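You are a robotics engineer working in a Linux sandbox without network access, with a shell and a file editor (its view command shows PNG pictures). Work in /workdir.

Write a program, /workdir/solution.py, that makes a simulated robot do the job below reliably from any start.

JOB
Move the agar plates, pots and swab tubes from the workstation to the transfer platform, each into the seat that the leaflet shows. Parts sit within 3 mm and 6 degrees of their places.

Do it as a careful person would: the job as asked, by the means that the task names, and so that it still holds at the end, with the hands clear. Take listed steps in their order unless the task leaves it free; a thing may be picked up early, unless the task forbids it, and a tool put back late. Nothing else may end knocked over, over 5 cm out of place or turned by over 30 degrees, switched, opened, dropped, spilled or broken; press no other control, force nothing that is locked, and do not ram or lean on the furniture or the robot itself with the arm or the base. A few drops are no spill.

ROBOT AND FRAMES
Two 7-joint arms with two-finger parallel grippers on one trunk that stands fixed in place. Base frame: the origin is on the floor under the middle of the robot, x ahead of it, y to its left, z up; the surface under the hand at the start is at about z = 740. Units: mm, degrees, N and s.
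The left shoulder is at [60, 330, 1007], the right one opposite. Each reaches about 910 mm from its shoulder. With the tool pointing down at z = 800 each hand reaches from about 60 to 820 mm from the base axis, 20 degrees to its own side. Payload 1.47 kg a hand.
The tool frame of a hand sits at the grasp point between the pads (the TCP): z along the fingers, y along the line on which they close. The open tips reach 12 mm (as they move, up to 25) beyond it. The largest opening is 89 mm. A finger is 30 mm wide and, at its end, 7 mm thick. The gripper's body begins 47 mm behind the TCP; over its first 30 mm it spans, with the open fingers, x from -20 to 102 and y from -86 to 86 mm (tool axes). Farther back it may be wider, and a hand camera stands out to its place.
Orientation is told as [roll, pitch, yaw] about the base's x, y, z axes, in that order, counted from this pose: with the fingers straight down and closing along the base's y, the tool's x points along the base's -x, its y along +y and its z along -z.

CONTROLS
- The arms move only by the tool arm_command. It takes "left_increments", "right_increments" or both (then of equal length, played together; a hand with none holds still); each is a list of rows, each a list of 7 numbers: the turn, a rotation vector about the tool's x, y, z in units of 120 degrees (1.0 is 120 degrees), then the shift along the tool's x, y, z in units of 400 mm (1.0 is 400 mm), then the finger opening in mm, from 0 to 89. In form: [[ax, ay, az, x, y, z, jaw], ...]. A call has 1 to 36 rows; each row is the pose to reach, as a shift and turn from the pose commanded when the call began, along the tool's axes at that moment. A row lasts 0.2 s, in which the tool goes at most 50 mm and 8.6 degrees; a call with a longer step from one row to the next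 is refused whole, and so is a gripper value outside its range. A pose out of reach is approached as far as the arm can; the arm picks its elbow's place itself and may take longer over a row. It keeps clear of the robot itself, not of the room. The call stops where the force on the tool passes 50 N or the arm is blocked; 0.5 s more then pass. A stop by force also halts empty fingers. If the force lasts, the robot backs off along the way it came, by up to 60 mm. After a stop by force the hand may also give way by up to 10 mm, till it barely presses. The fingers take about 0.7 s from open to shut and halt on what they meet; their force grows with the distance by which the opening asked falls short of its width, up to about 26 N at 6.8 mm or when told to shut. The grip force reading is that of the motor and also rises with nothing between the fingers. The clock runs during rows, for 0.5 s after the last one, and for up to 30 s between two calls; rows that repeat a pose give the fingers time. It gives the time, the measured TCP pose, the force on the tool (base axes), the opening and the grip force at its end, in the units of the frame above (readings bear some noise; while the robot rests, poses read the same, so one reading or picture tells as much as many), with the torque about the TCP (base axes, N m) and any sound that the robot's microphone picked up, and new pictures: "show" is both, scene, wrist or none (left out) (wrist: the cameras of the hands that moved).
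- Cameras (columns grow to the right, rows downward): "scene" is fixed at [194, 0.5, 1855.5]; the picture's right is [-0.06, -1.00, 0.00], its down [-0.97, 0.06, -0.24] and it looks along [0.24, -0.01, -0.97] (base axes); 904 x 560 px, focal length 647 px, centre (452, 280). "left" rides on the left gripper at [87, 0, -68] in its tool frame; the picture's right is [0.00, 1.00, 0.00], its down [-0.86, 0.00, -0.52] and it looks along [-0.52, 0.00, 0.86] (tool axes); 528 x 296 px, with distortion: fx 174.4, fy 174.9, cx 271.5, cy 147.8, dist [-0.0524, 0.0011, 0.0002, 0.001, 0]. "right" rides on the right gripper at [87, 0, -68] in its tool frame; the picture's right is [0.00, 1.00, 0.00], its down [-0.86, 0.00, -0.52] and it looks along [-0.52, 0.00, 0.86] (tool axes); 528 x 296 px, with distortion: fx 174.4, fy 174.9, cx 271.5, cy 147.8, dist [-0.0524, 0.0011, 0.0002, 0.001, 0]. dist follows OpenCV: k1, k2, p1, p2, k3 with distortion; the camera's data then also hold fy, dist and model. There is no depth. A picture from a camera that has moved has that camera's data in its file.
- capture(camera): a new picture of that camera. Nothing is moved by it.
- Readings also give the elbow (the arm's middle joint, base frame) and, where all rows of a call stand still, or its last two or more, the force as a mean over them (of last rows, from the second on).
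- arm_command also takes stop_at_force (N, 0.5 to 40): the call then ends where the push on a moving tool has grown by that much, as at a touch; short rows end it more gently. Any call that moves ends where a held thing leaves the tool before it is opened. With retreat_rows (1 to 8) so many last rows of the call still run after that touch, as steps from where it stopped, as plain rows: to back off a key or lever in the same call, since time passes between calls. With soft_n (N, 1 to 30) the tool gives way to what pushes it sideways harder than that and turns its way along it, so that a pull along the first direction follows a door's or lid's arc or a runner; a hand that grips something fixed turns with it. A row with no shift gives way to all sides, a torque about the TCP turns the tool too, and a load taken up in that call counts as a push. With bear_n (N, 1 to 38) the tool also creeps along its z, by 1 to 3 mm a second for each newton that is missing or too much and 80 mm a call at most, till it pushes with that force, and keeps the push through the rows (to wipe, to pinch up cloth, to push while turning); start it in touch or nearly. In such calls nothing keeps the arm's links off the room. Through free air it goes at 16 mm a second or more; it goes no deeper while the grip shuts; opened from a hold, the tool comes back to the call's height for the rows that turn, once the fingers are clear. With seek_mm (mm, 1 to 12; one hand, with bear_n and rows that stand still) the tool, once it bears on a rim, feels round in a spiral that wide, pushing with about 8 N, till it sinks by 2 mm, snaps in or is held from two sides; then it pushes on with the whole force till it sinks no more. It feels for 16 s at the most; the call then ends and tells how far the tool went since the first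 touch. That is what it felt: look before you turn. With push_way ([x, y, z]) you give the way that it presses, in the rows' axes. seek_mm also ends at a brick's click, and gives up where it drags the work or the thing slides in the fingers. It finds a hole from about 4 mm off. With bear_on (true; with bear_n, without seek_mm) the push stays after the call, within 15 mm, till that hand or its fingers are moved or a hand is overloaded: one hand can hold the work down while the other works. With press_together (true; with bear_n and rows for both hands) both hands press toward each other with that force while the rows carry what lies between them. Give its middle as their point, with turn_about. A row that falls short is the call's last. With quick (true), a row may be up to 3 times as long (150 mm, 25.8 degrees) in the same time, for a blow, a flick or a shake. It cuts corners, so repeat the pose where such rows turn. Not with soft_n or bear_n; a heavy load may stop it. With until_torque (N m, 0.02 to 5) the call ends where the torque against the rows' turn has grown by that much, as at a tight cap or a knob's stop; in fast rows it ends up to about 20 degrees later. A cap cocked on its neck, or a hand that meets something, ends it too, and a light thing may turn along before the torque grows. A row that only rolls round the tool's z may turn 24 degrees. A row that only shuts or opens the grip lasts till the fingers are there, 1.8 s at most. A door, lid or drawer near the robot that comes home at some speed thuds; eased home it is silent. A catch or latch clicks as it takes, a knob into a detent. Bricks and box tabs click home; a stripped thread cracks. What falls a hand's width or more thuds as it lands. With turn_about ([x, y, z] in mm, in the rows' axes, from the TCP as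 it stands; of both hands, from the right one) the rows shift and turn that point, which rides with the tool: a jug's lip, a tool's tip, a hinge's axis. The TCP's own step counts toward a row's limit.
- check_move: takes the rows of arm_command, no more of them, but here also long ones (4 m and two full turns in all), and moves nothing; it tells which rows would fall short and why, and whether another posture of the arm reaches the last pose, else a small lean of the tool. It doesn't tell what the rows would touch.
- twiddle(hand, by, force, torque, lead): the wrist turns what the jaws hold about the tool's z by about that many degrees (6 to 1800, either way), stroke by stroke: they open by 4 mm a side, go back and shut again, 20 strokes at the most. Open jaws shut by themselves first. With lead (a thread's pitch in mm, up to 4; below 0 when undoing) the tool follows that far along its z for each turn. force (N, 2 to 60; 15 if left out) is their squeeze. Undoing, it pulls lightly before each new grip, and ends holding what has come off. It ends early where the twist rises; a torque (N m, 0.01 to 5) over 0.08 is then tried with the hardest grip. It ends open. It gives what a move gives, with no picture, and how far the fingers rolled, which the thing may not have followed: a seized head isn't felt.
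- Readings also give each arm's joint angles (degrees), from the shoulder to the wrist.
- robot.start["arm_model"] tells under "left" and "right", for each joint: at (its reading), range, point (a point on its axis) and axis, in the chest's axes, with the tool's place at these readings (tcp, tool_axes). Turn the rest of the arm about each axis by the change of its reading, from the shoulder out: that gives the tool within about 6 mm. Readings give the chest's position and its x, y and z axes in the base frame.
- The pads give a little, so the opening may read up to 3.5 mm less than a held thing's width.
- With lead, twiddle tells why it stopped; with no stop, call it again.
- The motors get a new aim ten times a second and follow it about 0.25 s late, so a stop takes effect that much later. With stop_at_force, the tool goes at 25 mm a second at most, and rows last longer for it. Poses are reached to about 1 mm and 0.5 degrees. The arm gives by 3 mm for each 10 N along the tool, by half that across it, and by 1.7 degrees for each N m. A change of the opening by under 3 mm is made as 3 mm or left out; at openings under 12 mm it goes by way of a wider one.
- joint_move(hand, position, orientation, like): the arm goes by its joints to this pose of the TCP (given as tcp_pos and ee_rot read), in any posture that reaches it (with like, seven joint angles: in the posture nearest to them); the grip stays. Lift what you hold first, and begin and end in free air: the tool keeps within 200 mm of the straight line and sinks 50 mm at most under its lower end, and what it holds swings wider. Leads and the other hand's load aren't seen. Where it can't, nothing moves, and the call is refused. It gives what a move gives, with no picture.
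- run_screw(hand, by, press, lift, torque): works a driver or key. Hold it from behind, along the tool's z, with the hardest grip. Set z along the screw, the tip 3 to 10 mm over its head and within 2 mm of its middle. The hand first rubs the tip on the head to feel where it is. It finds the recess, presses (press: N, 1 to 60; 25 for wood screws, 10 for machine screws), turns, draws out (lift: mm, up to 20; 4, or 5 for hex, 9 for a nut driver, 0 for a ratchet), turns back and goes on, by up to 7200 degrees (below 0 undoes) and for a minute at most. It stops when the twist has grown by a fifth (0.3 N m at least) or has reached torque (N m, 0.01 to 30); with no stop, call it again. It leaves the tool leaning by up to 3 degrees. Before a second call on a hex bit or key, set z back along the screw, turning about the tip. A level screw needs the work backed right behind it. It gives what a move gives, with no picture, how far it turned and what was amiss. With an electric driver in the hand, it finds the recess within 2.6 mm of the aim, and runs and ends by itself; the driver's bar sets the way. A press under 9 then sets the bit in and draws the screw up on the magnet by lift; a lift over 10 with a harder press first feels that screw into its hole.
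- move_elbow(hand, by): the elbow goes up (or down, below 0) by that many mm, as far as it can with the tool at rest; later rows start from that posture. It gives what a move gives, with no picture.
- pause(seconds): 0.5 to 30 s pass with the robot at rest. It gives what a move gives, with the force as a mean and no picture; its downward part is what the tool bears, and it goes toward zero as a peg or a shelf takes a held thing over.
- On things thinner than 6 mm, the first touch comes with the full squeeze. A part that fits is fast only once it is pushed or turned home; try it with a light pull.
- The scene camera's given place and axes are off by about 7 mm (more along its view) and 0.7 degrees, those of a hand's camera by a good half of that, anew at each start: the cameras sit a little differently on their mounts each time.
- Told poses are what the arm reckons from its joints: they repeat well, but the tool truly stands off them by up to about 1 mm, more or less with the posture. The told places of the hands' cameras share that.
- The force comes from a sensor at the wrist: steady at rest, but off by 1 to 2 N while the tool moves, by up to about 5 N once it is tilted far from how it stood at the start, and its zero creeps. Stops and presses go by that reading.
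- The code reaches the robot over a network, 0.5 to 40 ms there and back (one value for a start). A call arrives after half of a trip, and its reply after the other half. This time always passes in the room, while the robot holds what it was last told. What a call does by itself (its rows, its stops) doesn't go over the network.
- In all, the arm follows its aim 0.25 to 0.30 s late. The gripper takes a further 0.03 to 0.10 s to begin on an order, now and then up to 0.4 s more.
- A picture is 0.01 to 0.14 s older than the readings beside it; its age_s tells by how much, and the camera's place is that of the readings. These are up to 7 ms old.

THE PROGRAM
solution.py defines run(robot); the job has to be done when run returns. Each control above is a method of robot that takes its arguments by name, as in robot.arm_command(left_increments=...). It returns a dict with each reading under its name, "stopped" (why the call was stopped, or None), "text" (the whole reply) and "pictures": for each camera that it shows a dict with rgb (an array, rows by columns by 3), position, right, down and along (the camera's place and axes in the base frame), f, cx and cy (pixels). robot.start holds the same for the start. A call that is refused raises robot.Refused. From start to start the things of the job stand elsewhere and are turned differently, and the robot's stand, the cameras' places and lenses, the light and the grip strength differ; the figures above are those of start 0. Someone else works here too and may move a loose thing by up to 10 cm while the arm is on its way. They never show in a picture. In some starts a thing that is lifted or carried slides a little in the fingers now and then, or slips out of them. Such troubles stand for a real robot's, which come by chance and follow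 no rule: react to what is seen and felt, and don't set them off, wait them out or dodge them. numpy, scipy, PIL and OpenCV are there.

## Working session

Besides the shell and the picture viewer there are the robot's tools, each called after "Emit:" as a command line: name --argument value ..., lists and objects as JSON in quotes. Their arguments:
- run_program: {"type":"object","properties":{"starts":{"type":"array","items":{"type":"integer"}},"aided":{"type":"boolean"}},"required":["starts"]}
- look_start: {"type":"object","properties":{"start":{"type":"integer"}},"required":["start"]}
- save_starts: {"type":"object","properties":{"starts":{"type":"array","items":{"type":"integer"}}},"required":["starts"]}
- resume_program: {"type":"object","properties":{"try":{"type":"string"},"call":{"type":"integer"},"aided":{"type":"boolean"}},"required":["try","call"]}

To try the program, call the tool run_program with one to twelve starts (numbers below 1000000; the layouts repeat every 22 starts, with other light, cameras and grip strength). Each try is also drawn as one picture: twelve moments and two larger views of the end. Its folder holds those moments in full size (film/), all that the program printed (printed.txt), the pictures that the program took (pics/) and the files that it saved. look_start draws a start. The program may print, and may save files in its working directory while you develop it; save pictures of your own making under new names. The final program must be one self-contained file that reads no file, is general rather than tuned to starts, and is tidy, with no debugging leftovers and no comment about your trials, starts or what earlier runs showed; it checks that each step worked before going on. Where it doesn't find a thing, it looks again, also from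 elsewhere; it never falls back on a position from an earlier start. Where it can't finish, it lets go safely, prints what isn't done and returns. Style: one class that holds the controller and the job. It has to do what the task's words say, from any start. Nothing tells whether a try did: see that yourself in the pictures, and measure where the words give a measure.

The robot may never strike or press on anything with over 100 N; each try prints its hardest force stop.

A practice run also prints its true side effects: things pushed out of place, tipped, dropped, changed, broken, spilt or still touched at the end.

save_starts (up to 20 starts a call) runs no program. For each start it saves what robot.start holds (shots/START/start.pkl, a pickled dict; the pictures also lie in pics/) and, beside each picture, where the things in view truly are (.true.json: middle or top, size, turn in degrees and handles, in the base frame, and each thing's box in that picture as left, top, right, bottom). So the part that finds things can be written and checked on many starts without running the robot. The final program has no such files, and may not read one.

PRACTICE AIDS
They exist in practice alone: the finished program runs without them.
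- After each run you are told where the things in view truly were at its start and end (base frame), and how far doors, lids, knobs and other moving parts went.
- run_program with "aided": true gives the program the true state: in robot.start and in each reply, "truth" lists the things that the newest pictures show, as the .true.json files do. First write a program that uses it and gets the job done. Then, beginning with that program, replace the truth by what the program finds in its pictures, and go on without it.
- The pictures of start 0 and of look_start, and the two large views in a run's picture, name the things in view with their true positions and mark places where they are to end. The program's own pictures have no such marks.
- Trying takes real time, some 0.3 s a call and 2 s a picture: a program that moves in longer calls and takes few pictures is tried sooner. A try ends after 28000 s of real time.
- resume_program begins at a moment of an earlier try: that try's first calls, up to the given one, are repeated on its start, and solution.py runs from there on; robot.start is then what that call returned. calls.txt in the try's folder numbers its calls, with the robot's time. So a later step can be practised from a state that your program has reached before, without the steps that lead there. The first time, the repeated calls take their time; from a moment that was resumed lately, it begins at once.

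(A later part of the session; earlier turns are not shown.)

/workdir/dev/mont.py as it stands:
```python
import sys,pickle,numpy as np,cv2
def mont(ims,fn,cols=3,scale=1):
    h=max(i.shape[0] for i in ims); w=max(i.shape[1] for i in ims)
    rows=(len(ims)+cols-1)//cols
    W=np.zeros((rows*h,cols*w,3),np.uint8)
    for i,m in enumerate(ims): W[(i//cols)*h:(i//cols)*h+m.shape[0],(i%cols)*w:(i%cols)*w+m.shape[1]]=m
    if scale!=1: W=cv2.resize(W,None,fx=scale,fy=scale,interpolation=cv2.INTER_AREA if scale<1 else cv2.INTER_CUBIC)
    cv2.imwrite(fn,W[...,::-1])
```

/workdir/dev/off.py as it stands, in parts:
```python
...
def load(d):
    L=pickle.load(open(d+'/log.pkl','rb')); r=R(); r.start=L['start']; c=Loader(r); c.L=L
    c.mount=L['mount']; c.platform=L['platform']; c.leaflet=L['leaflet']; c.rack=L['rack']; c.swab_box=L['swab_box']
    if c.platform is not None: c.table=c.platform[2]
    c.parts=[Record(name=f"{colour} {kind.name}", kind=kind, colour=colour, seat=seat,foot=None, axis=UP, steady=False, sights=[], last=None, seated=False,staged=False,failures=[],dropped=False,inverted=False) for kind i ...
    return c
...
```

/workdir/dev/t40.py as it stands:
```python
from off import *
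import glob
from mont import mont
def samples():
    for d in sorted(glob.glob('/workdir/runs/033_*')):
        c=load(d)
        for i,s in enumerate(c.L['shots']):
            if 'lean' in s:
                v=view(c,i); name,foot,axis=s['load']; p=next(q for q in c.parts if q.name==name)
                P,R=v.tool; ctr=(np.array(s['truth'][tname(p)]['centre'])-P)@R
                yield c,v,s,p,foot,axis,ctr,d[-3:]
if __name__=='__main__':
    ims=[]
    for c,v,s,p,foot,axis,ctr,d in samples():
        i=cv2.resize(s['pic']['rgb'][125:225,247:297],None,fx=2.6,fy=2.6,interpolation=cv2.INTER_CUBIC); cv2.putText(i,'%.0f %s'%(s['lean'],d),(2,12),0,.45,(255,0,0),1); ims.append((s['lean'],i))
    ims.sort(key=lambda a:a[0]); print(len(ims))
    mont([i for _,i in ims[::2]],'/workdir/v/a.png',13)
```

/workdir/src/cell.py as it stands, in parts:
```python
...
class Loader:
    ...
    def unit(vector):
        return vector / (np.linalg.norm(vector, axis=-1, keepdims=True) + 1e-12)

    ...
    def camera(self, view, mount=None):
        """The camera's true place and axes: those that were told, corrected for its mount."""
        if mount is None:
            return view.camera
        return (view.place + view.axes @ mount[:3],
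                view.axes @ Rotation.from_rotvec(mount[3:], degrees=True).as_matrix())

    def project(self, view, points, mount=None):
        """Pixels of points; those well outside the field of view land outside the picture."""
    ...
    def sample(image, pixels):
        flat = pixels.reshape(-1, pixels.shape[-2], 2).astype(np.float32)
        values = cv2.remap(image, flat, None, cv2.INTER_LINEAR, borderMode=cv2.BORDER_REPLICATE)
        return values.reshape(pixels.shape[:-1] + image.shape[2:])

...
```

View /workdir/v/a.png

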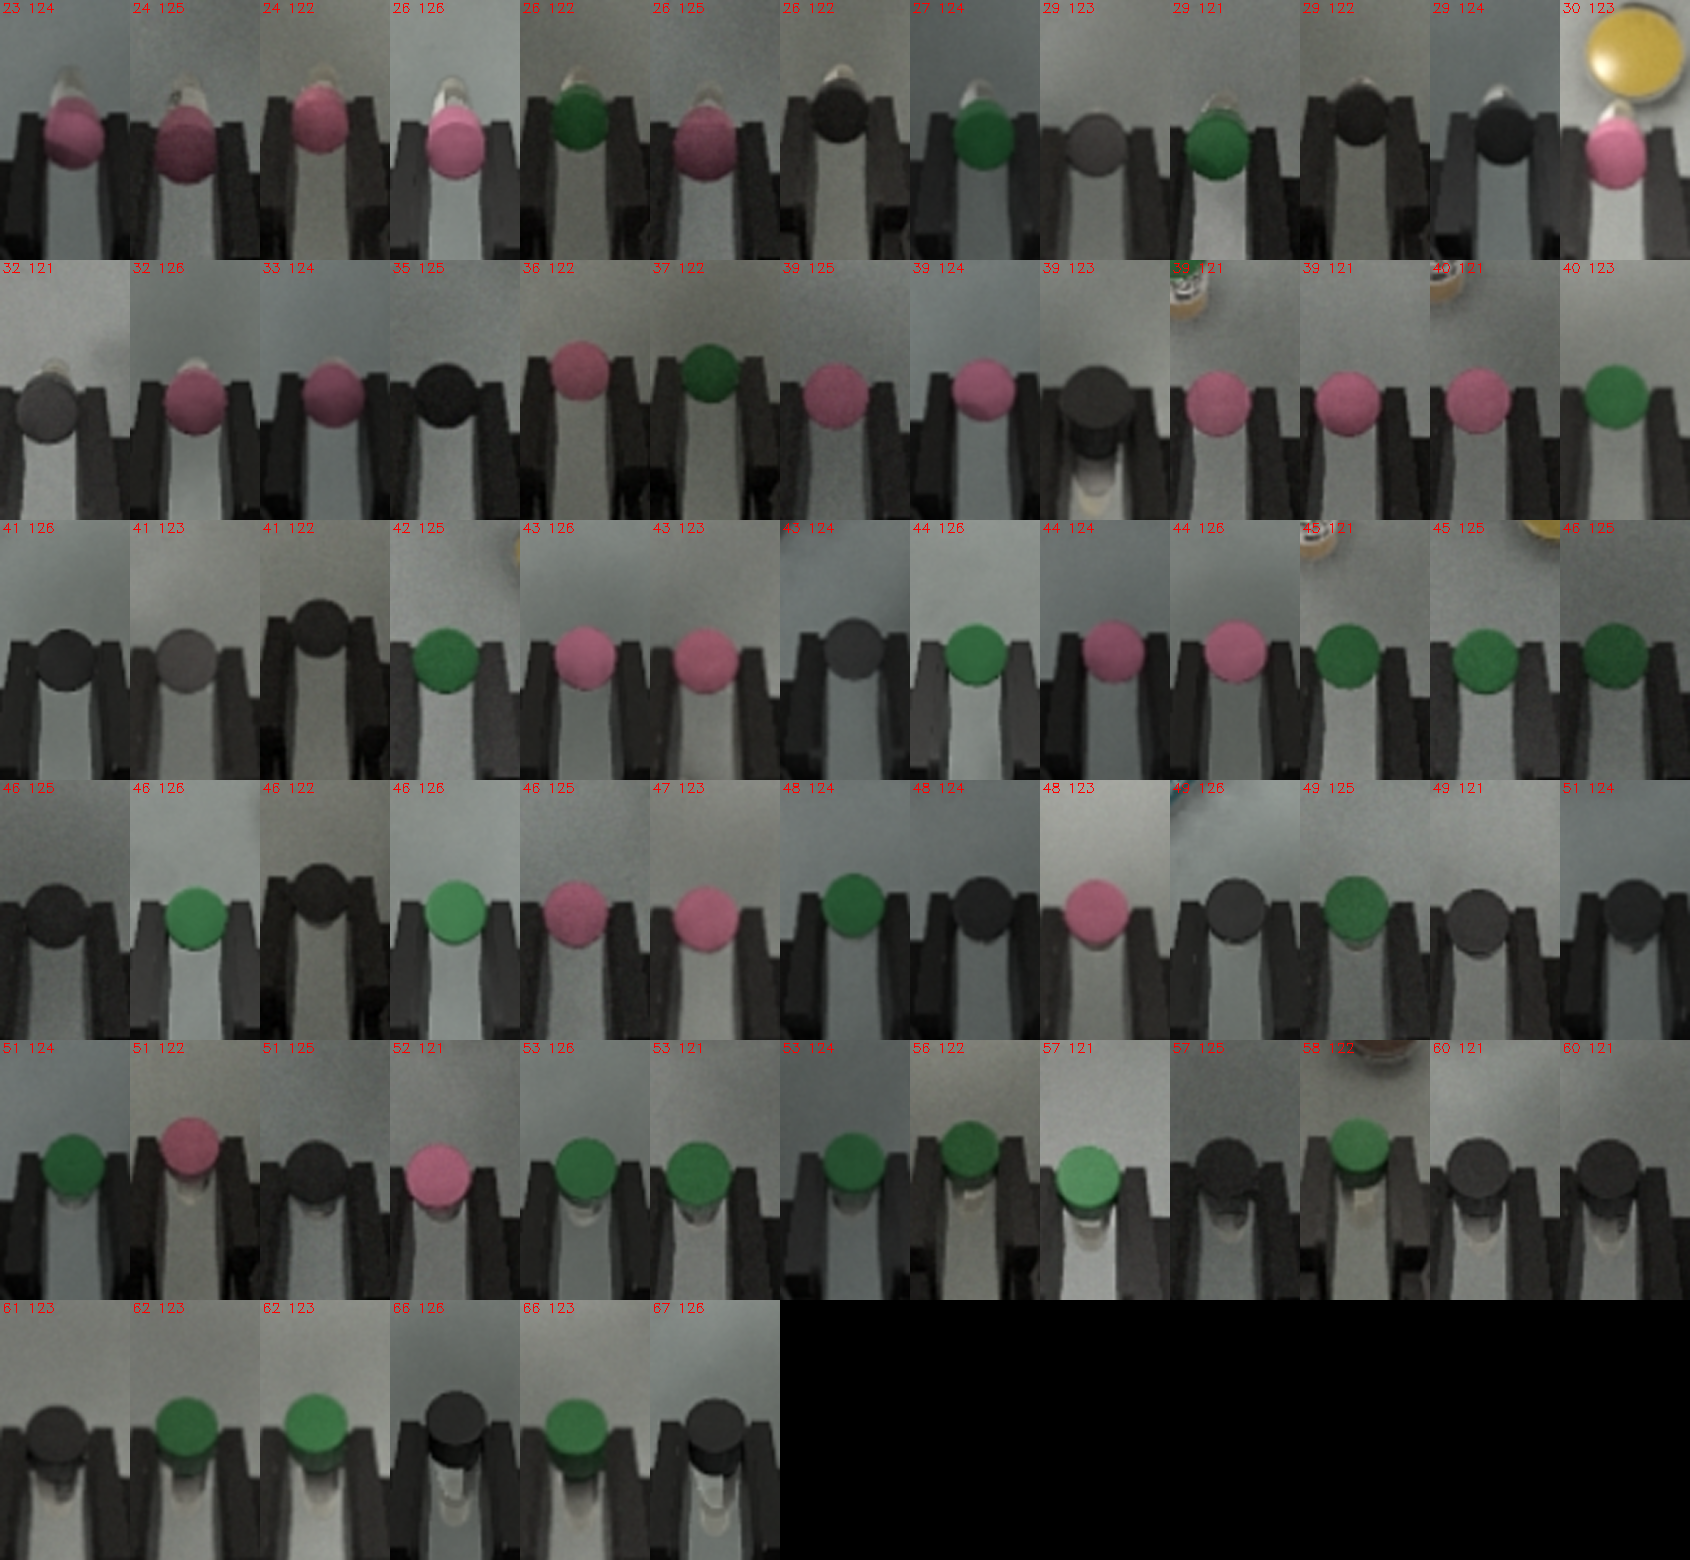

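```bash
cd /workdir/dev; cat > t41.py <<'E'
from t40 import *
import pickle,os
def profile(c,v,contact):
    P,R=v.tool; eye=(v.camera[0]-P)@R
    ray=c.unit((contact-eye)*[1,0,1]); side=np.array([ray[2],0,-ray[0]])   # side: toward camera side (image top)
    t=np.arange(-25,40,0.25)
    pts=contact+t[:,None,None]*side+np.linspace(-1.5,1.5,5)[:,None]*[0,1,0]
    return t,c.sample(v.image,c.project(v,pts@R.T+P)).mean(1),eye,ray,side
D=[]
for c,v,s,p,foot,axis,ctr,d in samples():
    contact=foot+76*axis
    t,prof,eye,ray,side=profile(c,v,contact)
    true=np.degrees(np.arctan2(contact[0]-ctr[0],ctr[2]-contact[2]))
    D.append(dict(t=t,prof=prof,eye=eye,ray=ray,side=side,contact=contact,lean=s['lean'],true=true,d=d,col=p.colour,ctr=ctr,axis=axis))
pickle.dump(D,open('/tmp/D.pkl','wb'))
D.sort(key=lambda a:a['lean'])
im=np.hstack([np.repeat(np.clip(a['prof'][::-1,None]*170,0,255),6,1) for a in D]).astype(np.uint8)
g=np.hstack([np.repeat(np.clip(np.linalg.norm(np.roll(a['prof'],4,0)-np.roll(a['prof'],-4,0),axis=1)[::-1,None,None]/np.linalg.norm(a['prof'],axis=1)[::-1,None,None]*2500,0,255),6,1).repeat(3,2) for a in D]).astype(np.uint8)
cv2.imwrite('/workdir/v/a.png',cv2.resize(np.vstack([im,g])[...,::-1],None,fx=2,fy=2,interpolation=cv2.INTER_NEAREST))
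print([(round(a['lean']),round(a['true'])) for a in D if abs(a['lean']-a['true'])>4])
E
python t41.py
```

```text
[(29, 35), (29, 36), (35, 31), (39, 91), (39, 89), (46, 42), (46, 42), (49, 44), (49, 44), (51, 47), (57, 53)]
```

View /workdir/v/a.png

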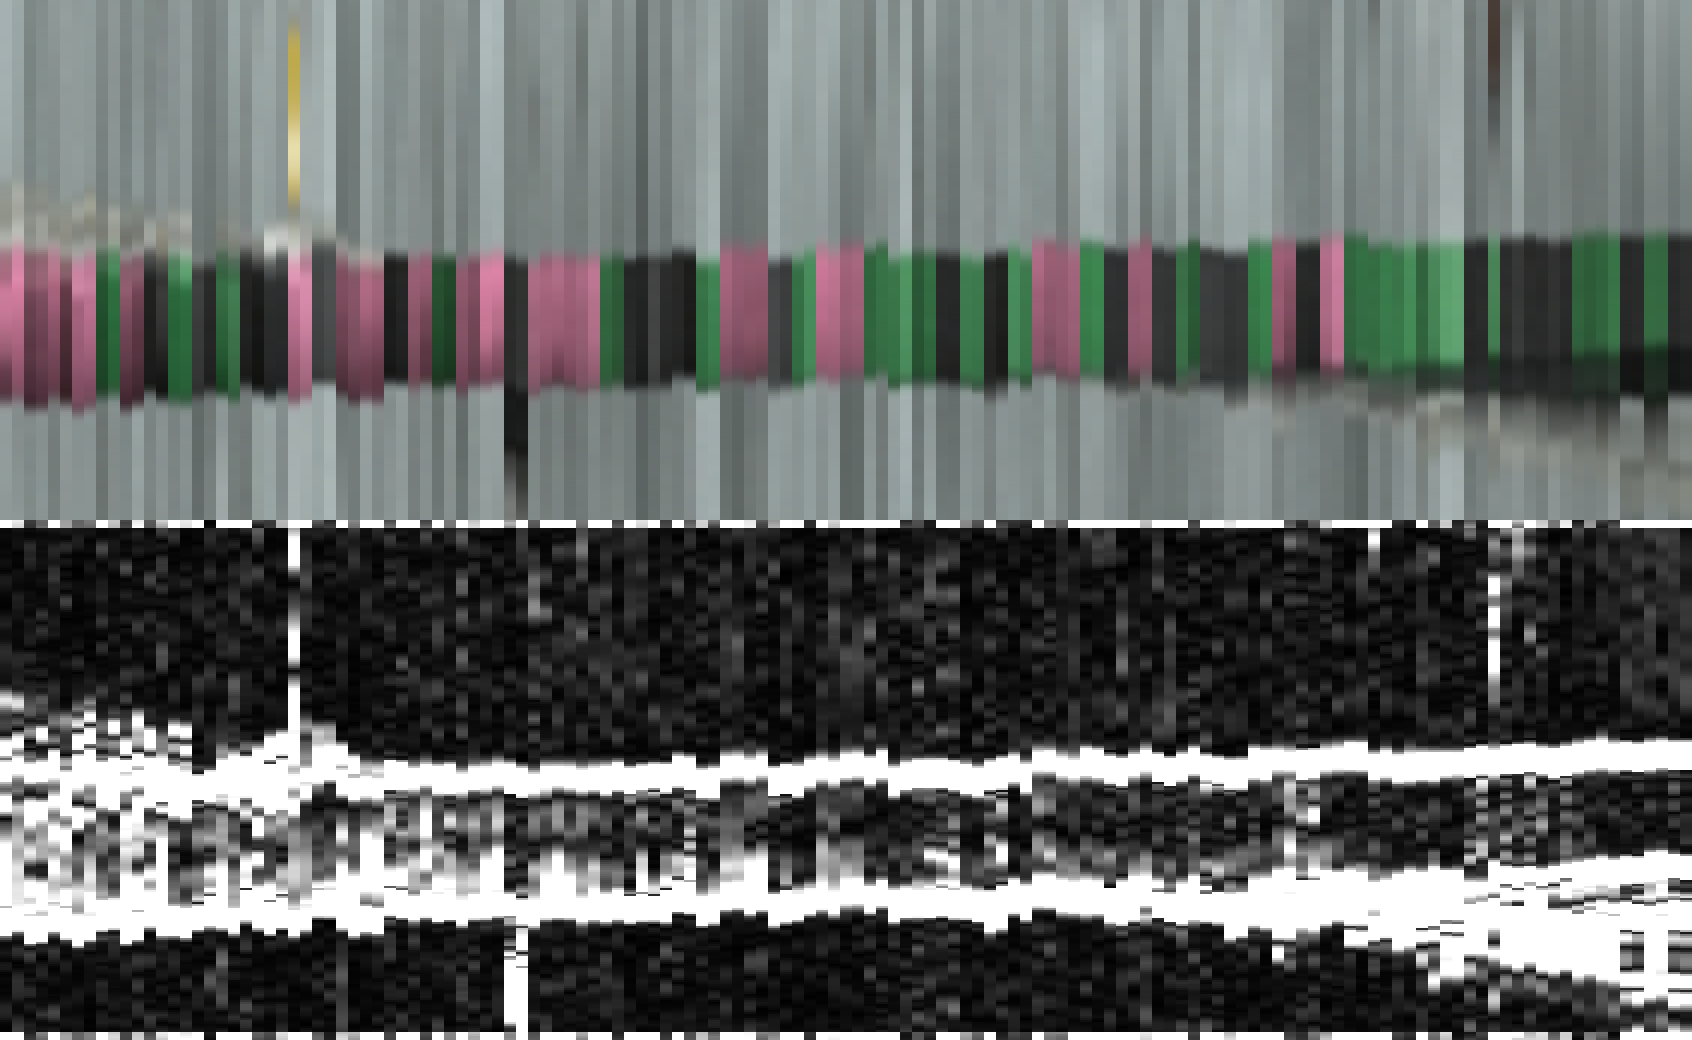

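```bash
cd /workdir/dev; cat > t42.py <<'E'
import pickle,numpy as np,cv2
D=pickle.load(open('/tmp/D.pkl','rb')); D.sort(key=lambda a:a['lean'])
def ends(a,thr,gap):
    t,p=a['t'],np.log(a['prof']+.02)
    f=p[8:]-p[:-8]; t=t[4:-4]
    g=np.hypot(f.mean(1),3*(f[:,0]-f[:,2]))
    on=(g>thr)|(abs(t)<5)
    k=np.flatnonzero(on); runs=np.split(t[k],np.flatnonzero(np.diff(t[k])>gap)+1)
    r=next(r for r in runs if r[0]<=0<=r[-1]); return r[0],r[-1]
def model(a,leans,rf=4.7,hf=3):
    L=np.radians(leans); ax=np.stack([np.sin(L),0*L,-np.cos(L)],1); nr=np.stack([np.cos(L),0*L,np.sin(L)],1)
    pts=np.stack([a['contact']+(h-76)*ax+s*r*nr for h,r in((85,7.3),(66,7.3),(hf,rf)) for s in(1,-1)],1)-a['eye']
    u=pts@a['side']/(pts@a['ray'])*((a['contact']-a['eye'])@a['ray']); return u.min(1),u.max(1)
leans=np.arange(0,100,1.)
for thr,gap in((.04,3),(.05,3),(.06,3),(.05,5),(.07,5),(.09,5)):
  for pad,rf in((1.5,4.7),(1.8,4.7),(2.1,4.7),(1.8,3.5)):
    E=[]
    for a in D:
        lo,hi=ends(a,thr,gap); l,h=model(a,leans,rf); l=l-pad; h=h+pad
        cost=((hi-lo)-(h-l))**2/1.0**2+((hi+lo-h-l)/2)**2/1.3**2
        w=np.exp(-(cost-cost.min())/2); est=(w*leans).sum()/w.sum()
        ref=a['lean'] if abs(a['lean']-a['true'])<5.5 else a['true']
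        E.append((ref,est,cost.min(),lo,hi))
    E=np.array(E); e=E[:,1]-E[:,0]; ok=E[:,0]<80
    print(thr,gap,pad,rf,'rms %.1f'%np.sqrt((e[ok]**2).mean()),'bad',(abs(e[ok])>6).sum(),[ '%.1f/%.1f'%(e[m].mean(),e[m].std()) for m in(E[:,0]<34,(E[:,0]>=34)&(E[:,0]<48),(E[:,0]>=48)&(E[:,0]<56),(E[:,0]>=56)&ok)])
    if (thr,gap,pad,rf)==(.05,3,1.8,4.7): K=E
print(K[abs(K[:,1]-K[:,0])>4.5].round(1))
E
python t42.py
```

```text
0.04 3 1.5 4.7 rms 5.8 bad 37 ['-0.2/6.9', '-1.6/5.2', '-4.4/4.7', '-0.8/3.8']
0.04 3 1.8 4.7 rms 5.7 bad 37 ['0.4/6.8', '-1.5/4.9', '-5.0/4.3', '-1.5/3.8']
0.04 3 2.1 4.7 rms 5.7 bad 35 ['1.1/6.6', '-1.5/4.7', '-5.6/4.0', '-2.1/3.8']
0.04 3 1.8 3.5 rms 5.8 bad 37 ['-0.1/6.9', '-1.5/5.0', '-4.8/4.6', '-0.6/3.8']
0.05 3 1.5 4.7 rms 6.7 bad 39 ['0.0/6.8', '-1.9/4.4', '-6.0/4.8', '-4.1/8.6']
0.05 3 1.8 4.7 rms 6.7 bad 38 ['0.6/6.6', '-1.8/4.2', '-6.5/4.4', '-4.6/8.4']
0.05 3 2.1 4.7 rms 6.7 bad 41 ['1.3/6.5', '-1.8/4.0', '-6.9/4.0', '-5.2/8.2']
0.05 3 1.8 3.5 rms 6.7 bad 37 ['0.2/6.8', '-1.8/4.2', '-6.3/4.7', '-3.9/8.7']
0.06 3 1.5 4.7 rms 7.0 bad 38 ['0.4/6.8', '-1.9/3.3', '-6.3/4.7', '-6.0/9.7']
0.06 3 1.8 4.7 rms 7.0 bad 37 ['1.0/6.6', '-1.8/3.3', '-6.7/4.3', '-6.5/9.5']
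0.06 3 2.1 4.7 rms 7.0 bad 40 ['1.7/6.5', '-1.8/3.2', '-7.1/3.9', '-7.0/9.2']
0.06 3 1.8 3.5 rms 6.9 bad 37 ['0.6/6.8', '-1.8/3.2', '-6.5/4.6', '-5.8/9.8']
0.05 5 1.5 4.7 rms 6.4 bad 32 ['1.0/8.5', '-2.2/4.9', '-5.9/5.4', '0.1/1.1']
0.05 5 1.8 4.7 rms 6.3 bad 32 ['1.6/8.3', '-2.0/4.7', '-6.4/4.8', '-0.5/1.1']
0.05 5 2.1 4.7 rms 6.2 bad 36 ['2.2/8.0', '-2.0/4.5', '-6.8/4.3', '-1.1/1.1']
0.05 5 1.8 3.5 rms 6.4 bad 32 ['1.1/8.5', '-2.0/4.7', '-6.2/5.1', '0.4/1.1']
0.07 5 1.5 4.7 rms 5.3 bad 29 ['0.6/6.7', '-2.1/3.6', '-5.9/4.1', '-0.4/0.7']
0.07 5 1.8 4.7 rms 5.3 bad 29 ['1.2/6.6', '-2.0/3.5', '-6.3/3.6', '-1.0/0.7']
0.07 5 2.1 4.7 rms 5.3 bad 32 ['2.0/6.5', '-1.9/3.4', '-6.7/3.2', '-1.7/0.7']
0.07 5 1.8 3.5 rms 5.2 bad 29 ['0.8/6.7', '-1.9/3.5', '-6.1/3.9', '-0.2/0.7']
0.09 5 1.5 4.7 rms 5.6 bad 32 ['2.0/7.8', '-1.9/3.2', '-6.4/3.8', '-0.8/0.6']
0.09 5 1.8 4.7 rms 5.6 bad 32 ['2.7/7.5', '-1.8/3.2', '-6.8/3.3', '-1.4/0.6']
0.09 5 2.1 4.7 rms 5.7 bad 36 ['3.3/7.3', '-1.8/3.2', '-7.2/3.0', '-2.1/0.6']
0.09 5 1.8 3.5 rms 5.6 bad 33 ['2.3/7.6', '-1.8/3.2', '-6.7/3.6', '-0.6/0.6']
[[ 34.9  39.8   0.3 -11.2   9.2]
 [ 29.2  34.    0.3 -10.2  13. ]
 [ 29.2  36.5   0.2 -11.2  12. ]
 [ 29.9   0.7   0.4 -12.5  38.8]
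 [ 32.3  40.1   0.3 -11.5  12. ]
 [ 32.3  43.2   0.1 -12.5  11. ]
 [ 32.9  42.    0.1 -12.2  10.8]
 [ 32.9  42.2   0.3 -12.5  10.2]
 [ 35.2  40.9   0.   -9.5   9.8]
 [ 35.2  40.6   0.1 -10.    9.8]
 [ 35.8  49.2   0.9 -15.5  10.2]
 [ 90.6  60.7   4.1 -23.2   9.5]
 [ 89.2  60.9   5.8 -24.    9. ]
 [ 43.5  38.8   0.1 -11.    9. ]
 [ 45.5  40.4   0.  -10.5   9.2]
 [ 45.8  31.    1.4  -9.8  14.8]
 [ 45.8  40.9   0.2 -10.   10. ]
 [ 45.8  40.7   0.1 -10.    9.8]
 [ 45.8  41.    0.1 -10.    9.8]
 [ 45.8  40.5   0.  -10.2   9.2]
 [ 45.9  37.8   0.7 -11.8   9.8]
 [ 45.9  38.2   0.2 -11.5  10.2]
 [ 46.1  41.5   0.   -9.2  10.8]
 [ 46.1  40.2   0.1 -10.2  10. ]
 [ 46.5  39.8   0.2 -11.5  12.2]
 [ 47.2  41.4   0.7  -9.8  11.8]
 [ 47.2  41.6   0.3  -9.8  11.5]
 [ 47.5  40.1   0.3 -10.2  11.5]
 [ 47.5  39.7   0.  -10.8  11.5]
 [ 48.1  40.2   0.1 -11.   10.5]
 [ 48.1  40.6   0.2 -11.8  10.2]
 [ 48.3  40.    0.1 -11.   11.5]
 [ 48.3  38.2   0.3 -10.5  12.5]
 [ 48.9  40.4   0.  -11.   10.8]
 [ 48.9  40.6   0.3 -11.8  10.2]
 [ 49.1  40.7   0.  -11.5  10.8]
 [ 49.1  40.4   0.1 -10.8  11.5]
 [ 49.2  41.6   0.1 -10.2  10.5]
 [ 49.2  41.2   0.1 -10.8  10.2]
 [ 50.5  46.    0.7 -13.5  10. ]
 [ 50.6  43.6   0.2 -12.8  11.5]
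 [ 50.6  42.9   0.  -12.5  11.2]
 [ 51.1  42.8   0.  -12.2  11.2]
 [ 51.1  44.5   0.2 -12.8  11.2]
 [ 51.7  39.    0.5 -12.   12.8]
 [ 51.7  39.8  17.  -11.    4.8]
 [ 53.   38.5  10.1 -13.5   4.8]
 [ 53.   38.3  10.2 -13.8   4.8]
 [ 61.6  54.   24.1 -20.8   4.8]
 [ 62.   55.4  25.7 -22.2   4.8]
 [ 65.8  57.1  26.9 -24.    4.8]
 [ 65.8  37.6  10.1 -13.2   4.8]
 [ 66.2  58.   27.1 -24.    4.8]
 [ 67.2  38.7  10.1 -13.2   4.8]
 [ 67.2  58.1  26.8 -24.    4.8]]
```

```bash
cd /workdir; ls; ls dev; wc -l src/cell.py; sed -n 1,380p src/cell.py
```

```text
dev
pics
runs
shots
solution.py
src
start0
v
__pycache__
base.py
can.py
cell_v1.py
cell_v2.py
cell_v3.py
cell_v4.py
cell_v5.py
cell_v6.py
cfg.json
col.pkl
col.py
col2.py
colstat.py
cov2.py
cover.py
dbg.py
devrun.py
dls.py
e1.py
e2.py
e3.py
e4.py
e5.py
e6.py
e7.py
e8.py
e9.py
ed.py
ev1.py
ev2.py
exp1.py
exp2.py
exp3.py
exp4.py
exp5.py
exp6.py
exp7.py
fitpart.py
fitplat.py
fk.py
kin.py
leaf.pkl
leaf.py
mont.py
off.py
pale.pkl
rep.sh
res1.py
sh.py
st1.py
st2.py
t1.py
t10.py
t11.py
t12.py
t13.py
t14.py
t15.py
t16.py
t17.py
t18.py
t19.py
t2.py
t20.py
t21.py
t22.py
t23.py
t24.py
t25.py
t26.py
t27.py
t28.py
t29.py
t3.py
t30.py
t31.py
t32.py
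t33.py
t34.py
t35.py
t36.py
t37.py
t38.py
t39.py
t4.py
t40.py
t41.py
t42.py
t5.py
t6.py
t7.py
t8.py
t9.py
truth.py
vis.py
wrap.sh
1864 src/cell.py
"""Load the transfer platform with agar plates, pots and swab tubes as its leaflet shows.

Both hand cameras are calibrated on the platform, the seats are read from the leaflet's plan, and
the parts are found by their colours. Each part is then taken with a grasp that is checked against
a model of the room, lowered into its seat by feel and checked by sight. A part that one arm cannot
seat in one go is first set down where the other can take it. Units: mm, degrees and N.
"""
from functools import cache
from itertools import permutations, product
from types import SimpleNamespace as Record

import cv2
import numpy as np
from scipy.spatial.transform import Rotation

HANDS = ("right", "left")
UP = np.array([0.0, 0.0, 1.0])
TOOL_DOWN = np.diag([-1.0, 1.0, -1.0])
WIDE_OPEN = 89.0

# The platform. Its frame lies on the table under the middle of the plate row, x toward its back.
FLOOR = 52.0
DECK = ((-45, 120), (-165, 165), (46, FLOOR))
NAME_PLATE = ((-45, -43), (-100, 100), (22, 46))
LEG_ROOM = ((-45, 120), (-165, 165), (0, 46))
PLATE_ROW = ((-44, 40.2), (-163.7, 163.7), (FLOOR, 56))
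POT_BLOCK = ((56, 118.4), (-32.2, 162), (FLOOR, 66))
TUBE_BLOCK = ((56, 118.4), (-162.8, -34), (FLOOR, 79.8))
SIDE_WALL = ((-600, 600), (-900, -440), (0, 900))

# The parts, measured from their feet, in the order of the leaflet's steps. The mark is the coloured
# cylinder (radius, from, to) and the filling is another with its colour. Grips are (height, width)
# with the usual one first, the sprawl is how far from under its mark a leaning part may touch, the
# slope is that of a lying one, and the seats run from left to right.
KINDS = (
    Record(name="agar plate", radius=28.5, height=16.0, mark=(26.0, 11.0, 11.6), filling=None,
           sprawl=27.0, slope=0.0, grips=((12, 57),), lean=25, bore=28.3, depth=4.0,
           colours=("brown", "red", "yellow", "purple"),
           seats=((0, 117), (0, 39), (0, -39), (0, -117))),
    Record(name="pot", radius=21.0, height=71.0, mark=(20.9, 56.8, 70.6),
           filling=("tan", (16.5, 2.0, 34.0)), sprawl=36.0, slope=4.0,
           grips=((64, 42), (36, 37), (12, 37)), lean=45, bore=18.4, depth=14.0,
           colours=("green", "orange", "blue"), seats=((87, 126), (87, 63), (87, 0))),
    Record(name="swab tube", radius=7.5, height=85.0, mark=(7.3, 66.0, 85.0),
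           filling=("straw", (4.7, 3.0, 26.0)), sprawl=7.0, slope=1.0,
           grips=((76, 15), (42, 13), (14, 13)), lean=62, bore=7.0, depth=27.8,
           colours=("pink", "black", "green"), seats=((87, -55), (87, -95), (87, -135))),
)
PLATE, POT, TUBE = KINDS

# Colours as shares of the table's brightness, with the range of their saturation.
COLOURS = {
    "brown": ((0.54, 0.43, 0.38), 0.10, 0.36), "red": ((0.72, 0.35, 0.34), 0.22, 1),
    "yellow": ((1.17, 1.05, 0.53), 0.25, 0.66), "purple": ((0.73, 0.50, 0.79), 0.15, 1),
    "green": ((0.38, 0.84, 0.50), 0.15, 1), "orange": ((1.30, 0.68, 0.34), 0.36, 1),
    "blue": ((0.38, 0.62, 1.11), 0.25, 1), "pink": ((1.28, 0.76, 0.98), 0.12, 1),
    "black": ((0.30, 0.30, 0.30), 0, 0.3), "amber": ((1.30, 1.01, 0.17), 0.6, 1),
    "tan": ((0.90, 0.72, 0.46), 0.1, 0.6), "straw": ((0.94, 0.94, 0.87), 0, 0.25),
}
# How far a hue may stray: little, unless nothing else on the bench is near it.
LEEWAY = dict.fromkeys(COLOURS, 12) | dict(green=35, blue=22, purple=22, pink=20, straw=50)
# A plate's frosted underside is less saturated than this.
PALE = {"brown": 0.125, "red": 0.34, "yellow": 0.4, "purple": 0.22}
TABLE_TINT = np.array([0.96, 1.02, 1.02])

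# The leaflet leans back from its lower edge and bears the platform's plan to scale.
SHEET_SIZE, SHEET_LEAN = (420.0, 305.0), 29.3
PLAN_SCALE, PLAN_ORIGIN = 0.373, (133.2, 55.0)
INKS = {
    "brown": (0.43, 0.32, 0.25), "red": (0.67, 0.23, 0.22), "yellow": (0.88, 0.72, 0.21),
    "purple": (0.35, 0.25, 0.45), "green": (0.29, 0.48, 0.25), "orange": (0.97, 0.47, 0.23),
    "blue": (0.28, 0.41, 0.69), "pink": (0.86, 0.54, 0.56), "black": (0.28, 0.23, 0.17),
}

# The workstation, in the frame of its tube rack.
MAT = ((-251, 34), (-80, 190), (0, 6))
RACK = ((-18, 18), (-66, 66), (0, 32))
RACK_PITCH = 45.0
SWAB_BOX_HEIGHT = 80.0

# Where parts are looked for, and where one may be set down on its way.
BENCH = ((180, 1050), (-750, 650))
STAGING = tuple(product(range(350, 531, 30), range(-240, 151, 30)))

# The angles between the tool and the axis of a part that stands, of one that lies and is to stand,
# and of one that is only to be laid elsewhere.
LEANS = (0, 15, 25, 35, 45, 55, 62)
LYING_LEANS = (60, 68, 52)
SHIFTING_LEANS = (90, -90, 115, -65, 65, -115, 135, -45, 45)

# Where (x) a tube is carried past the platform's front, and how high its foot is there at the most.
LANES, LANE_HEIGHT = (-150, -100), 98.0

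# The gap that is left under a load on its way.
CARRYING_GAP = 20.0

# A plate that lies upside down is turned by this angle and let go with its foot this high.
FLIP, FLIP_HEIGHT = 112.0, 47.0

# How far the upper arm may roll before the elbow is brought back on top, and the room (mm) that is
# left for the elbow to stray sideways.
MOST_SWIVEL, ELBOW_PLAY = 12.0, 80.0
MOVES_PER_PART, IMPASSES_PER_PART = 14, 2
ROUNDS = 3

ANGLES = np.linspace(0, 2 * np.pi, 32, endpoint=False)
RING = np.column_stack([np.cos(ANGLES), np.sin(ANGLES), 0 * ANGLES])
SPHERE = np.vstack([Rotation.from_euler("yz", [tilt, turn], degrees=True).apply(UP)
                    for tilt in range(5, 180, 5)
                    for turn in np.arange(0, 360, 5 / np.sin(np.radians(tilt)))])
ZOOM = 2


class Setback(Exception):
    """A step did not work out; the job goes on from what is seen next."""


class Refusal(Setback):
    """The robot refused a move."""


class Impasse(Setback):
    """A part was not found, or no way to take it."""


class Loader:
    """The controller and the job."""

    def __init__(self, robot):
        self.robot = robot
        self.state = robot.start
        self.jaw = dict.fromkeys(HANDS, WIDE_OPEN)
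        self.mount = {hand: np.zeros(6) for hand in HANDS}
        self.arms = {hand: self.arm_geometry(hand) for hand in HANDS}
        self.white = {hand: self.table_white(robot.start["pictures"][hand]) for hand in HANDS}
        self.table = 740.0
        self.platform = self.leaflet = self.rack = self.swab_box = None
        self.parts = []
        self.load = None
        self.parked = set()
        self.seater = "right"
        self.overview = []

    # ---------------------------------------------------------------- geometry

    @staticmethod
    def unit(vector):
        return vector / (np.linalg.norm(vector, axis=-1, keepdims=True) + 1e-12)

    @staticmethod
    def turn(axes, angles):
        return Rotation.from_euler(axes, angles, degrees=True).as_matrix()

    @staticmethod
    def angle(a, b, about=None):
        """The angle between directions; it has a sign if the axis that it turns about is given."""
        cross = np.cross(a, b)
        sine = np.linalg.norm(cross, axis=-1) if about is None else (cross * about).sum(-1)
        return np.degrees(np.arctan2(sine, (a * b).sum(-1)))

    def attitude(self, lean, heading):
        """Tool axes with a level closing line; a positive lean lifts the camera's side."""
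        return self.turn("yz", [lean, heading]) @ TOOL_DOWN

    @staticmethod
    def frame_along(axis):
        """The least rotation that takes the vertical onto the axis."""
        x, y, z = axis
        k = 1 / (1 + z)
        return np.array([[1 - k * x * x, -k * x * y, x],
                         [-k * x * y, 1 - k * y * y, y],
                         [-x, -y, z]])

    def placed(self, place, points):
        """Base coordinates of points given in the frame (x, y, z, yaw) of a fixture."""
        return np.asarray(points, float) @ self.turn("z", place[3]).T + place[:3]

    def within(self, place, points):
        return (np.asarray(points, float) - place[:3]) @ self.turn("z", place[3])

    def cylinder(self, foot, axis, radius, heights):
        ring = RING @ self.frame_along(axis if axis[2] >= 0 else -axis).T * radius
        return np.vstack([foot + axis * height + ring for height in heights])

    @staticmethod
    def on_sheet(right, up):
        """Points of the leaflet's face in the leaflet's frame."""
        right, up = np.broadcast_arrays(right, up)
        lean = np.radians(SHEET_LEAN)
        return np.stack([up * np.sin(lean), -right, up * np.cos(lean)], -1)

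    def on_plan(self, points):
        """Where the leaflet draws points of the platform."""
        points = np.asarray(points, float)
        return self.on_sheet(PLAN_ORIGIN[0] - PLAN_SCALE * points[..., 1],
                             PLAN_ORIGIN[1] + PLAN_SCALE * points[..., 0])

    @staticmethod
    def solve(misfit, start, prior, spread, scale, noise, rounds):
        """Robust least squares with a Gaussian prior; a spread of zero holds a value fixed."""
        x, spread = np.array(start, float), np.asarray(spread, float)
        free = np.flatnonzero(spread)
        for _ in range(rounds):
            errors = misfit(x)
            slope = np.column_stack([(misfit(x + 0.01 * np.eye(len(x))[i]) - errors) / 0.01
                                     for i in free])
            weighted = slope.T / (1 + (errors / scale) ** 2) / noise ** 2
            stiffness = spread[free] ** -2.0
            x[free] -= np.linalg.solve(weighted @ slope + np.diag(stiffness),
                                       weighted @ errors + stiffness * (x - prior)[free])
        return x

    # ---------------------------------------------------------------- the robot and the room

    def arm_geometry(self, hand):
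        model = self.robot.start["arm_model"][hand]
        points, axes = np.array(model["point"]), np.array(model["axis"])
        shoulder, elbow, wrist = points[[1, 3, 5]]
        to_tool, along = model["tcp"] - wrist, np.array(model["tool_axes"])[2]
        crook, bend = self.angle(np.array([elbow - shoulder, wrist - elbow]), axes[[2, 4]])
        return Record(shoulder=shoulder + self.robot.start["chest position"],
                      upper=np.linalg.norm(elbow - shoulder), fore=np.linalg.norm(wrist - elbow),
                      crook=min(crook, 180 - crook), bend=np.radians(min(bend, 180 - bend)),
                      tool=abs(to_tool @ along), offset=np.linalg.norm(np.cross(to_tool, along)))

    def posture(self, hand, places, axes):
        """The elbow-up postures for many tool poses, and whether the arm can take them."""
        arm, along = self.arms[hand], axes[:, :, 2]
        hub = places - arm.tool * along - arm.shoulder
        hinge = np.cross(UP, self.unit(hub * [1, 1, 0]))
        for _ in range(10):
            hinge = self.unit(hinge - along * (hinge * along).sum(1, keepdims=True))
            crank = np.cross(along, hinge)
            wrist = hub - arm.offset * crank
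            span = np.linalg.norm(wrist, axis=1)
            out = self.unit(wrist * [1, 1, 0])
            side = np.cross(UP, out)
            cosine = (arm.fore ** 2 + span ** 2 - arm.upper ** 2) / (2 * arm.fore * span)
            slope = (np.arcsin(wrist[:, 2] / span) - np.arccos(np.clip(cosine, -1, 1)))[:, None]
            forearm = out * np.cos(slope - arm.bend) + UP * np.sin(slope - arm.bend)
            cross = np.cross(forearm, along)
            cross *= np.where((cross * side).sum(1, keepdims=True) < 0, -1, 1)
            hinge = hinge + self.unit(cross + 0.03 * side)
        hinge = self.unit(hinge)
        slack = arm.upper + arm.fore - span
        elbow = wrist - arm.fore * (out * np.cos(slope) + UP * np.sin(slope))
        pitch = self.angle(UP, elbow, side) - arm.crook
        twist, roll = self.angle(side, hinge, forearm), self.angle(crank, axes[:, :, 0], along)
        flex, sense = self.angle(forearm, along, hinge), 1 if hand == "right" else -1
        joints = np.column_stack([sense * np.degrees(np.arctan2(out[:, 1], out[:, 0])), pitch,
                                  0 * pitch, self.angle(UP, forearm, side) % 360 - pitch,
                                  sense * twist, flex, sense * roll])
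        bent = (np.cross(forearm, along) * side).sum(1) > 0.1
        ok = (slack > 2.5) & (abs(roll) < 163) & (abs(twist) < 75) & bent
        return Record(wrist=wrist + arm.shoulder, elbow=elbow + arm.shoulder, forearm=forearm,
                      side=side, hinge=hinge, span=span, slack=slack, twist=abs(twist), flex=flex,
                      joints=joints, ok=ok)

    @staticmethod
    def fingertip(width):
        """How far the fingertips reach beyond the TCP at this opening."""
        return np.sqrt(55.0 ** 2 - (width / 2 - 9) ** 2) - 29.4

    def hand_pieces(self, width):
        """Points on the convex pieces of the hand, in tool axes; the finger blades come first."""
        tip, gap = self.fingertip(width), width / 2
        finger = [((-15, 15, gap, gap + 7, tip), (-15, 15, gap, gap + 11, tip - 36)),
                  ((-15, 15, gap, gap + 15, tip - 36), (-13, 13, gap + 3, gap + 41, tip - 60)),
                  ((-13, 13, gap + 3, gap + 41, tip - 66), (-12, 12, 20, 58, -97))]
        body = [((-20, 20, -50, 50, -47), (-38, 38, -44, 44, -150)),
                ((76, 104, -15, 15, -58), (76, 112, -15, 15, -100)),
                ((76, 90, -6, 6, -82), (32, 46, -6, 6, -122)),
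                ((-64, -36, -25, 25, -78), (-64, -36, -25, 25, -120))]
        pieces = []
        for (near, far), signs in [(f, (1, -1)) for f in finger] + [(b, (1,)) for b in body]:
            near, far = np.array(near, float), np.array(far, float)
            sizes = (far[1] - far[0], far[3] - far[2], near[4] - far[4])
            a, b, c = np.meshgrid(*[np.linspace(0, 1, int(size / 14) + 2) for size in sizes])
            skin = (a % 1 == 0) | (b % 1 == 0) | (c == 0)
            a, b, ends = a[skin], b[skin], near + (far - near) * c[skin, None]
            points = np.column_stack([ends[:, 0] + (ends[:, 1] - ends[:, 0]) * a,
                                      ends[:, 2] + (ends[:, 3] - ends[:, 2]) * b, ends[:, 4]])
            pieces += [points * [1, sign, 1] for sign in signs]
        return pieces

    def hand_balls(self, width, load=None):
        """The hand, with what it holds, as centres in tool axes and radii."""
        pieces = self.hand_pieces(width)
        radii = [np.full(len(piece), 0.0 if i < 2 else 3.0) for i, piece in enumerate(pieces)]
        pieces.append(np.outer([-165, -195, -225, -255], UP))
        radii.append(np.full(4, 48.0))
        if load:
            kind = load.part.kind
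            heights = np.linspace(0, kind.height, int(kind.height / 20) + 2)
            pieces.append(np.vstack([self.cylinder(load.foot, load.axis, radius, heights)[::3]
                                     for radius in (kind.radius, kind.radius / 2)]))
            radii.append(np.zeros(len(pieces[-1])))
        return np.vstack(pieces), np.concatenate(radii)

    def block(self, place, spans):
        spans = np.array(spans, float)
        return Record(centre=self.placed(place, spans.mean(1)), axes=self.turn("z", place[3]),
                      half=np.ptp(spans, axis=1) / 2, round=False, top=place[2] + spans[2, 1])

    def solid(self, part):
        kind = part.kind
        centre = part.foot + part.axis * kind.height / 2
        rise = kind.height / 2 * abs(part.axis[2]) + kind.radius * np.hypot(*part.axis[:2])
        return Record(centre=centre, axes=self.frame_along(part.axis), round=True,
                      half=np.array([kind.radius, kind.height / 2]), top=centre[2] + rise)

    def scenery(self, but=()):
        """All known solids on the table except the named parts."""
        solids = []
        if self.platform is not None:
            solids += [self.block(self.platform, spans)
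                       for spans in (DECK, NAME_PLATE, PLATE_ROW, POT_BLOCK, TUBE_BLOCK)]
        if self.rack is not None:
            solids += [self.block(self.rack, spans) for spans in (MAT, RACK)]
        if self.swab_box:
            solids.append(self.swab_box)
        if self.leaflet is not None:
            width, length = SHEET_SIZE
            middle, top = self.placed(self.leaflet, self.on_sheet(0, np.array([0.5, 1]) * length))
            axes = self.turn("yz", [SHEET_LEAN, self.leaflet[3]])
            solids.append(Record(centre=middle, axes=axes, round=False, top=top[2],
                                 half=np.array([4, width / 2 + 2, length / 2 + 2])))
            solids.append(self.block(self.leaflet, ((105, 195), (-width / 2, width / 2), (0, 170))))
        return solids + [self.solid(part) for part in self.parts if part.foot is not None
                         and part.name not in but and not (self.load and part is self.load.part)]

    def obstacles(self, but=(), other_hand=None):
        """All that an arm keeps clear of, the table first; the other arm counts if it is given."""
        solids = [self.block(np.array([0, 0, self.table, 0]), ((0, 2000), (-2000, 2000), (-99, 0)))]
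        solids += self.scenery(but)
        if self.platform is not None:
            solids += [self.block(self.platform, spans) for spans in (LEG_ROOM, SIDE_WALL)]
        if other_hand is not None:
            solids.append(Record(centre=other_hand + 150 * UP, axes=np.eye(3), round=True,
                                 half=np.array([115, 180]), top=other_hand[2] + 330))
        return solids

    @staticmethod
    def distance(solid, points):
        local = (points - solid.centre) @ solid.axes
        if solid.round:
            local = np.column_stack([np.hypot(local[:, 0], local[:, 1]), local[:, 2]])
        excess = np.abs(local) - solid.half
        return np.linalg.norm(np.maximum(excess, 0), axis=1) + np.minimum(excess.max(1), 0)

    def clearance(self, hand, places, axes, balls, solids, enough=30.0):
        """The least gap between the arm and the solids over these poses; -99 if out of reach.

        A tightly folded arm swings its elbow about, so that counts as a small gap too.
        """
        arm = self.posture(hand, places, axes)
        if not arm.ok.all():
            return -99.0
        links = [arm.elbow + ELBOW_PLAY * arm.side, arm.elbow - ELBOW_PLAY * arm.side,
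                 arm.wrist + 45 * arm.hinge, arm.wrist - 45 * arm.hinge,
                 (arm.wrist + places - 170 * axes[:, :, 2]) / 2]
        links += [arm.wrist - back * arm.forearm for back in (70, 130, 190, 250)]
        points = np.vstack([(balls[0] @ axes.transpose(0, 2, 1) + places[:, None]).reshape(-1, 3),
                            *links])
        radii = np.concatenate([np.tile(balls[1], len(places)),
                                np.repeat([90, 90, 50, 50, 48, 60, 60, 60, 60], len(places))])
        lowest, gap = points[:, 2] - radii, min(enough, (arm.span.min() - 190) / 3.2)
        for solid in solids:
            near = lowest < solid.top + gap
            if near.any():
                gap = min(gap, (self.distance(solid, points[near]) - radii[near]).min())
        return gap

    # ---------------------------------------------------------------- motion

    def pose(self, hand):
        return (np.array(self.state[hand + "_tcp_pos"]),
                self.turn("xyz", self.state[hand + "_ee_rot"]) @ TOOL_DOWN)

    @staticmethod
```

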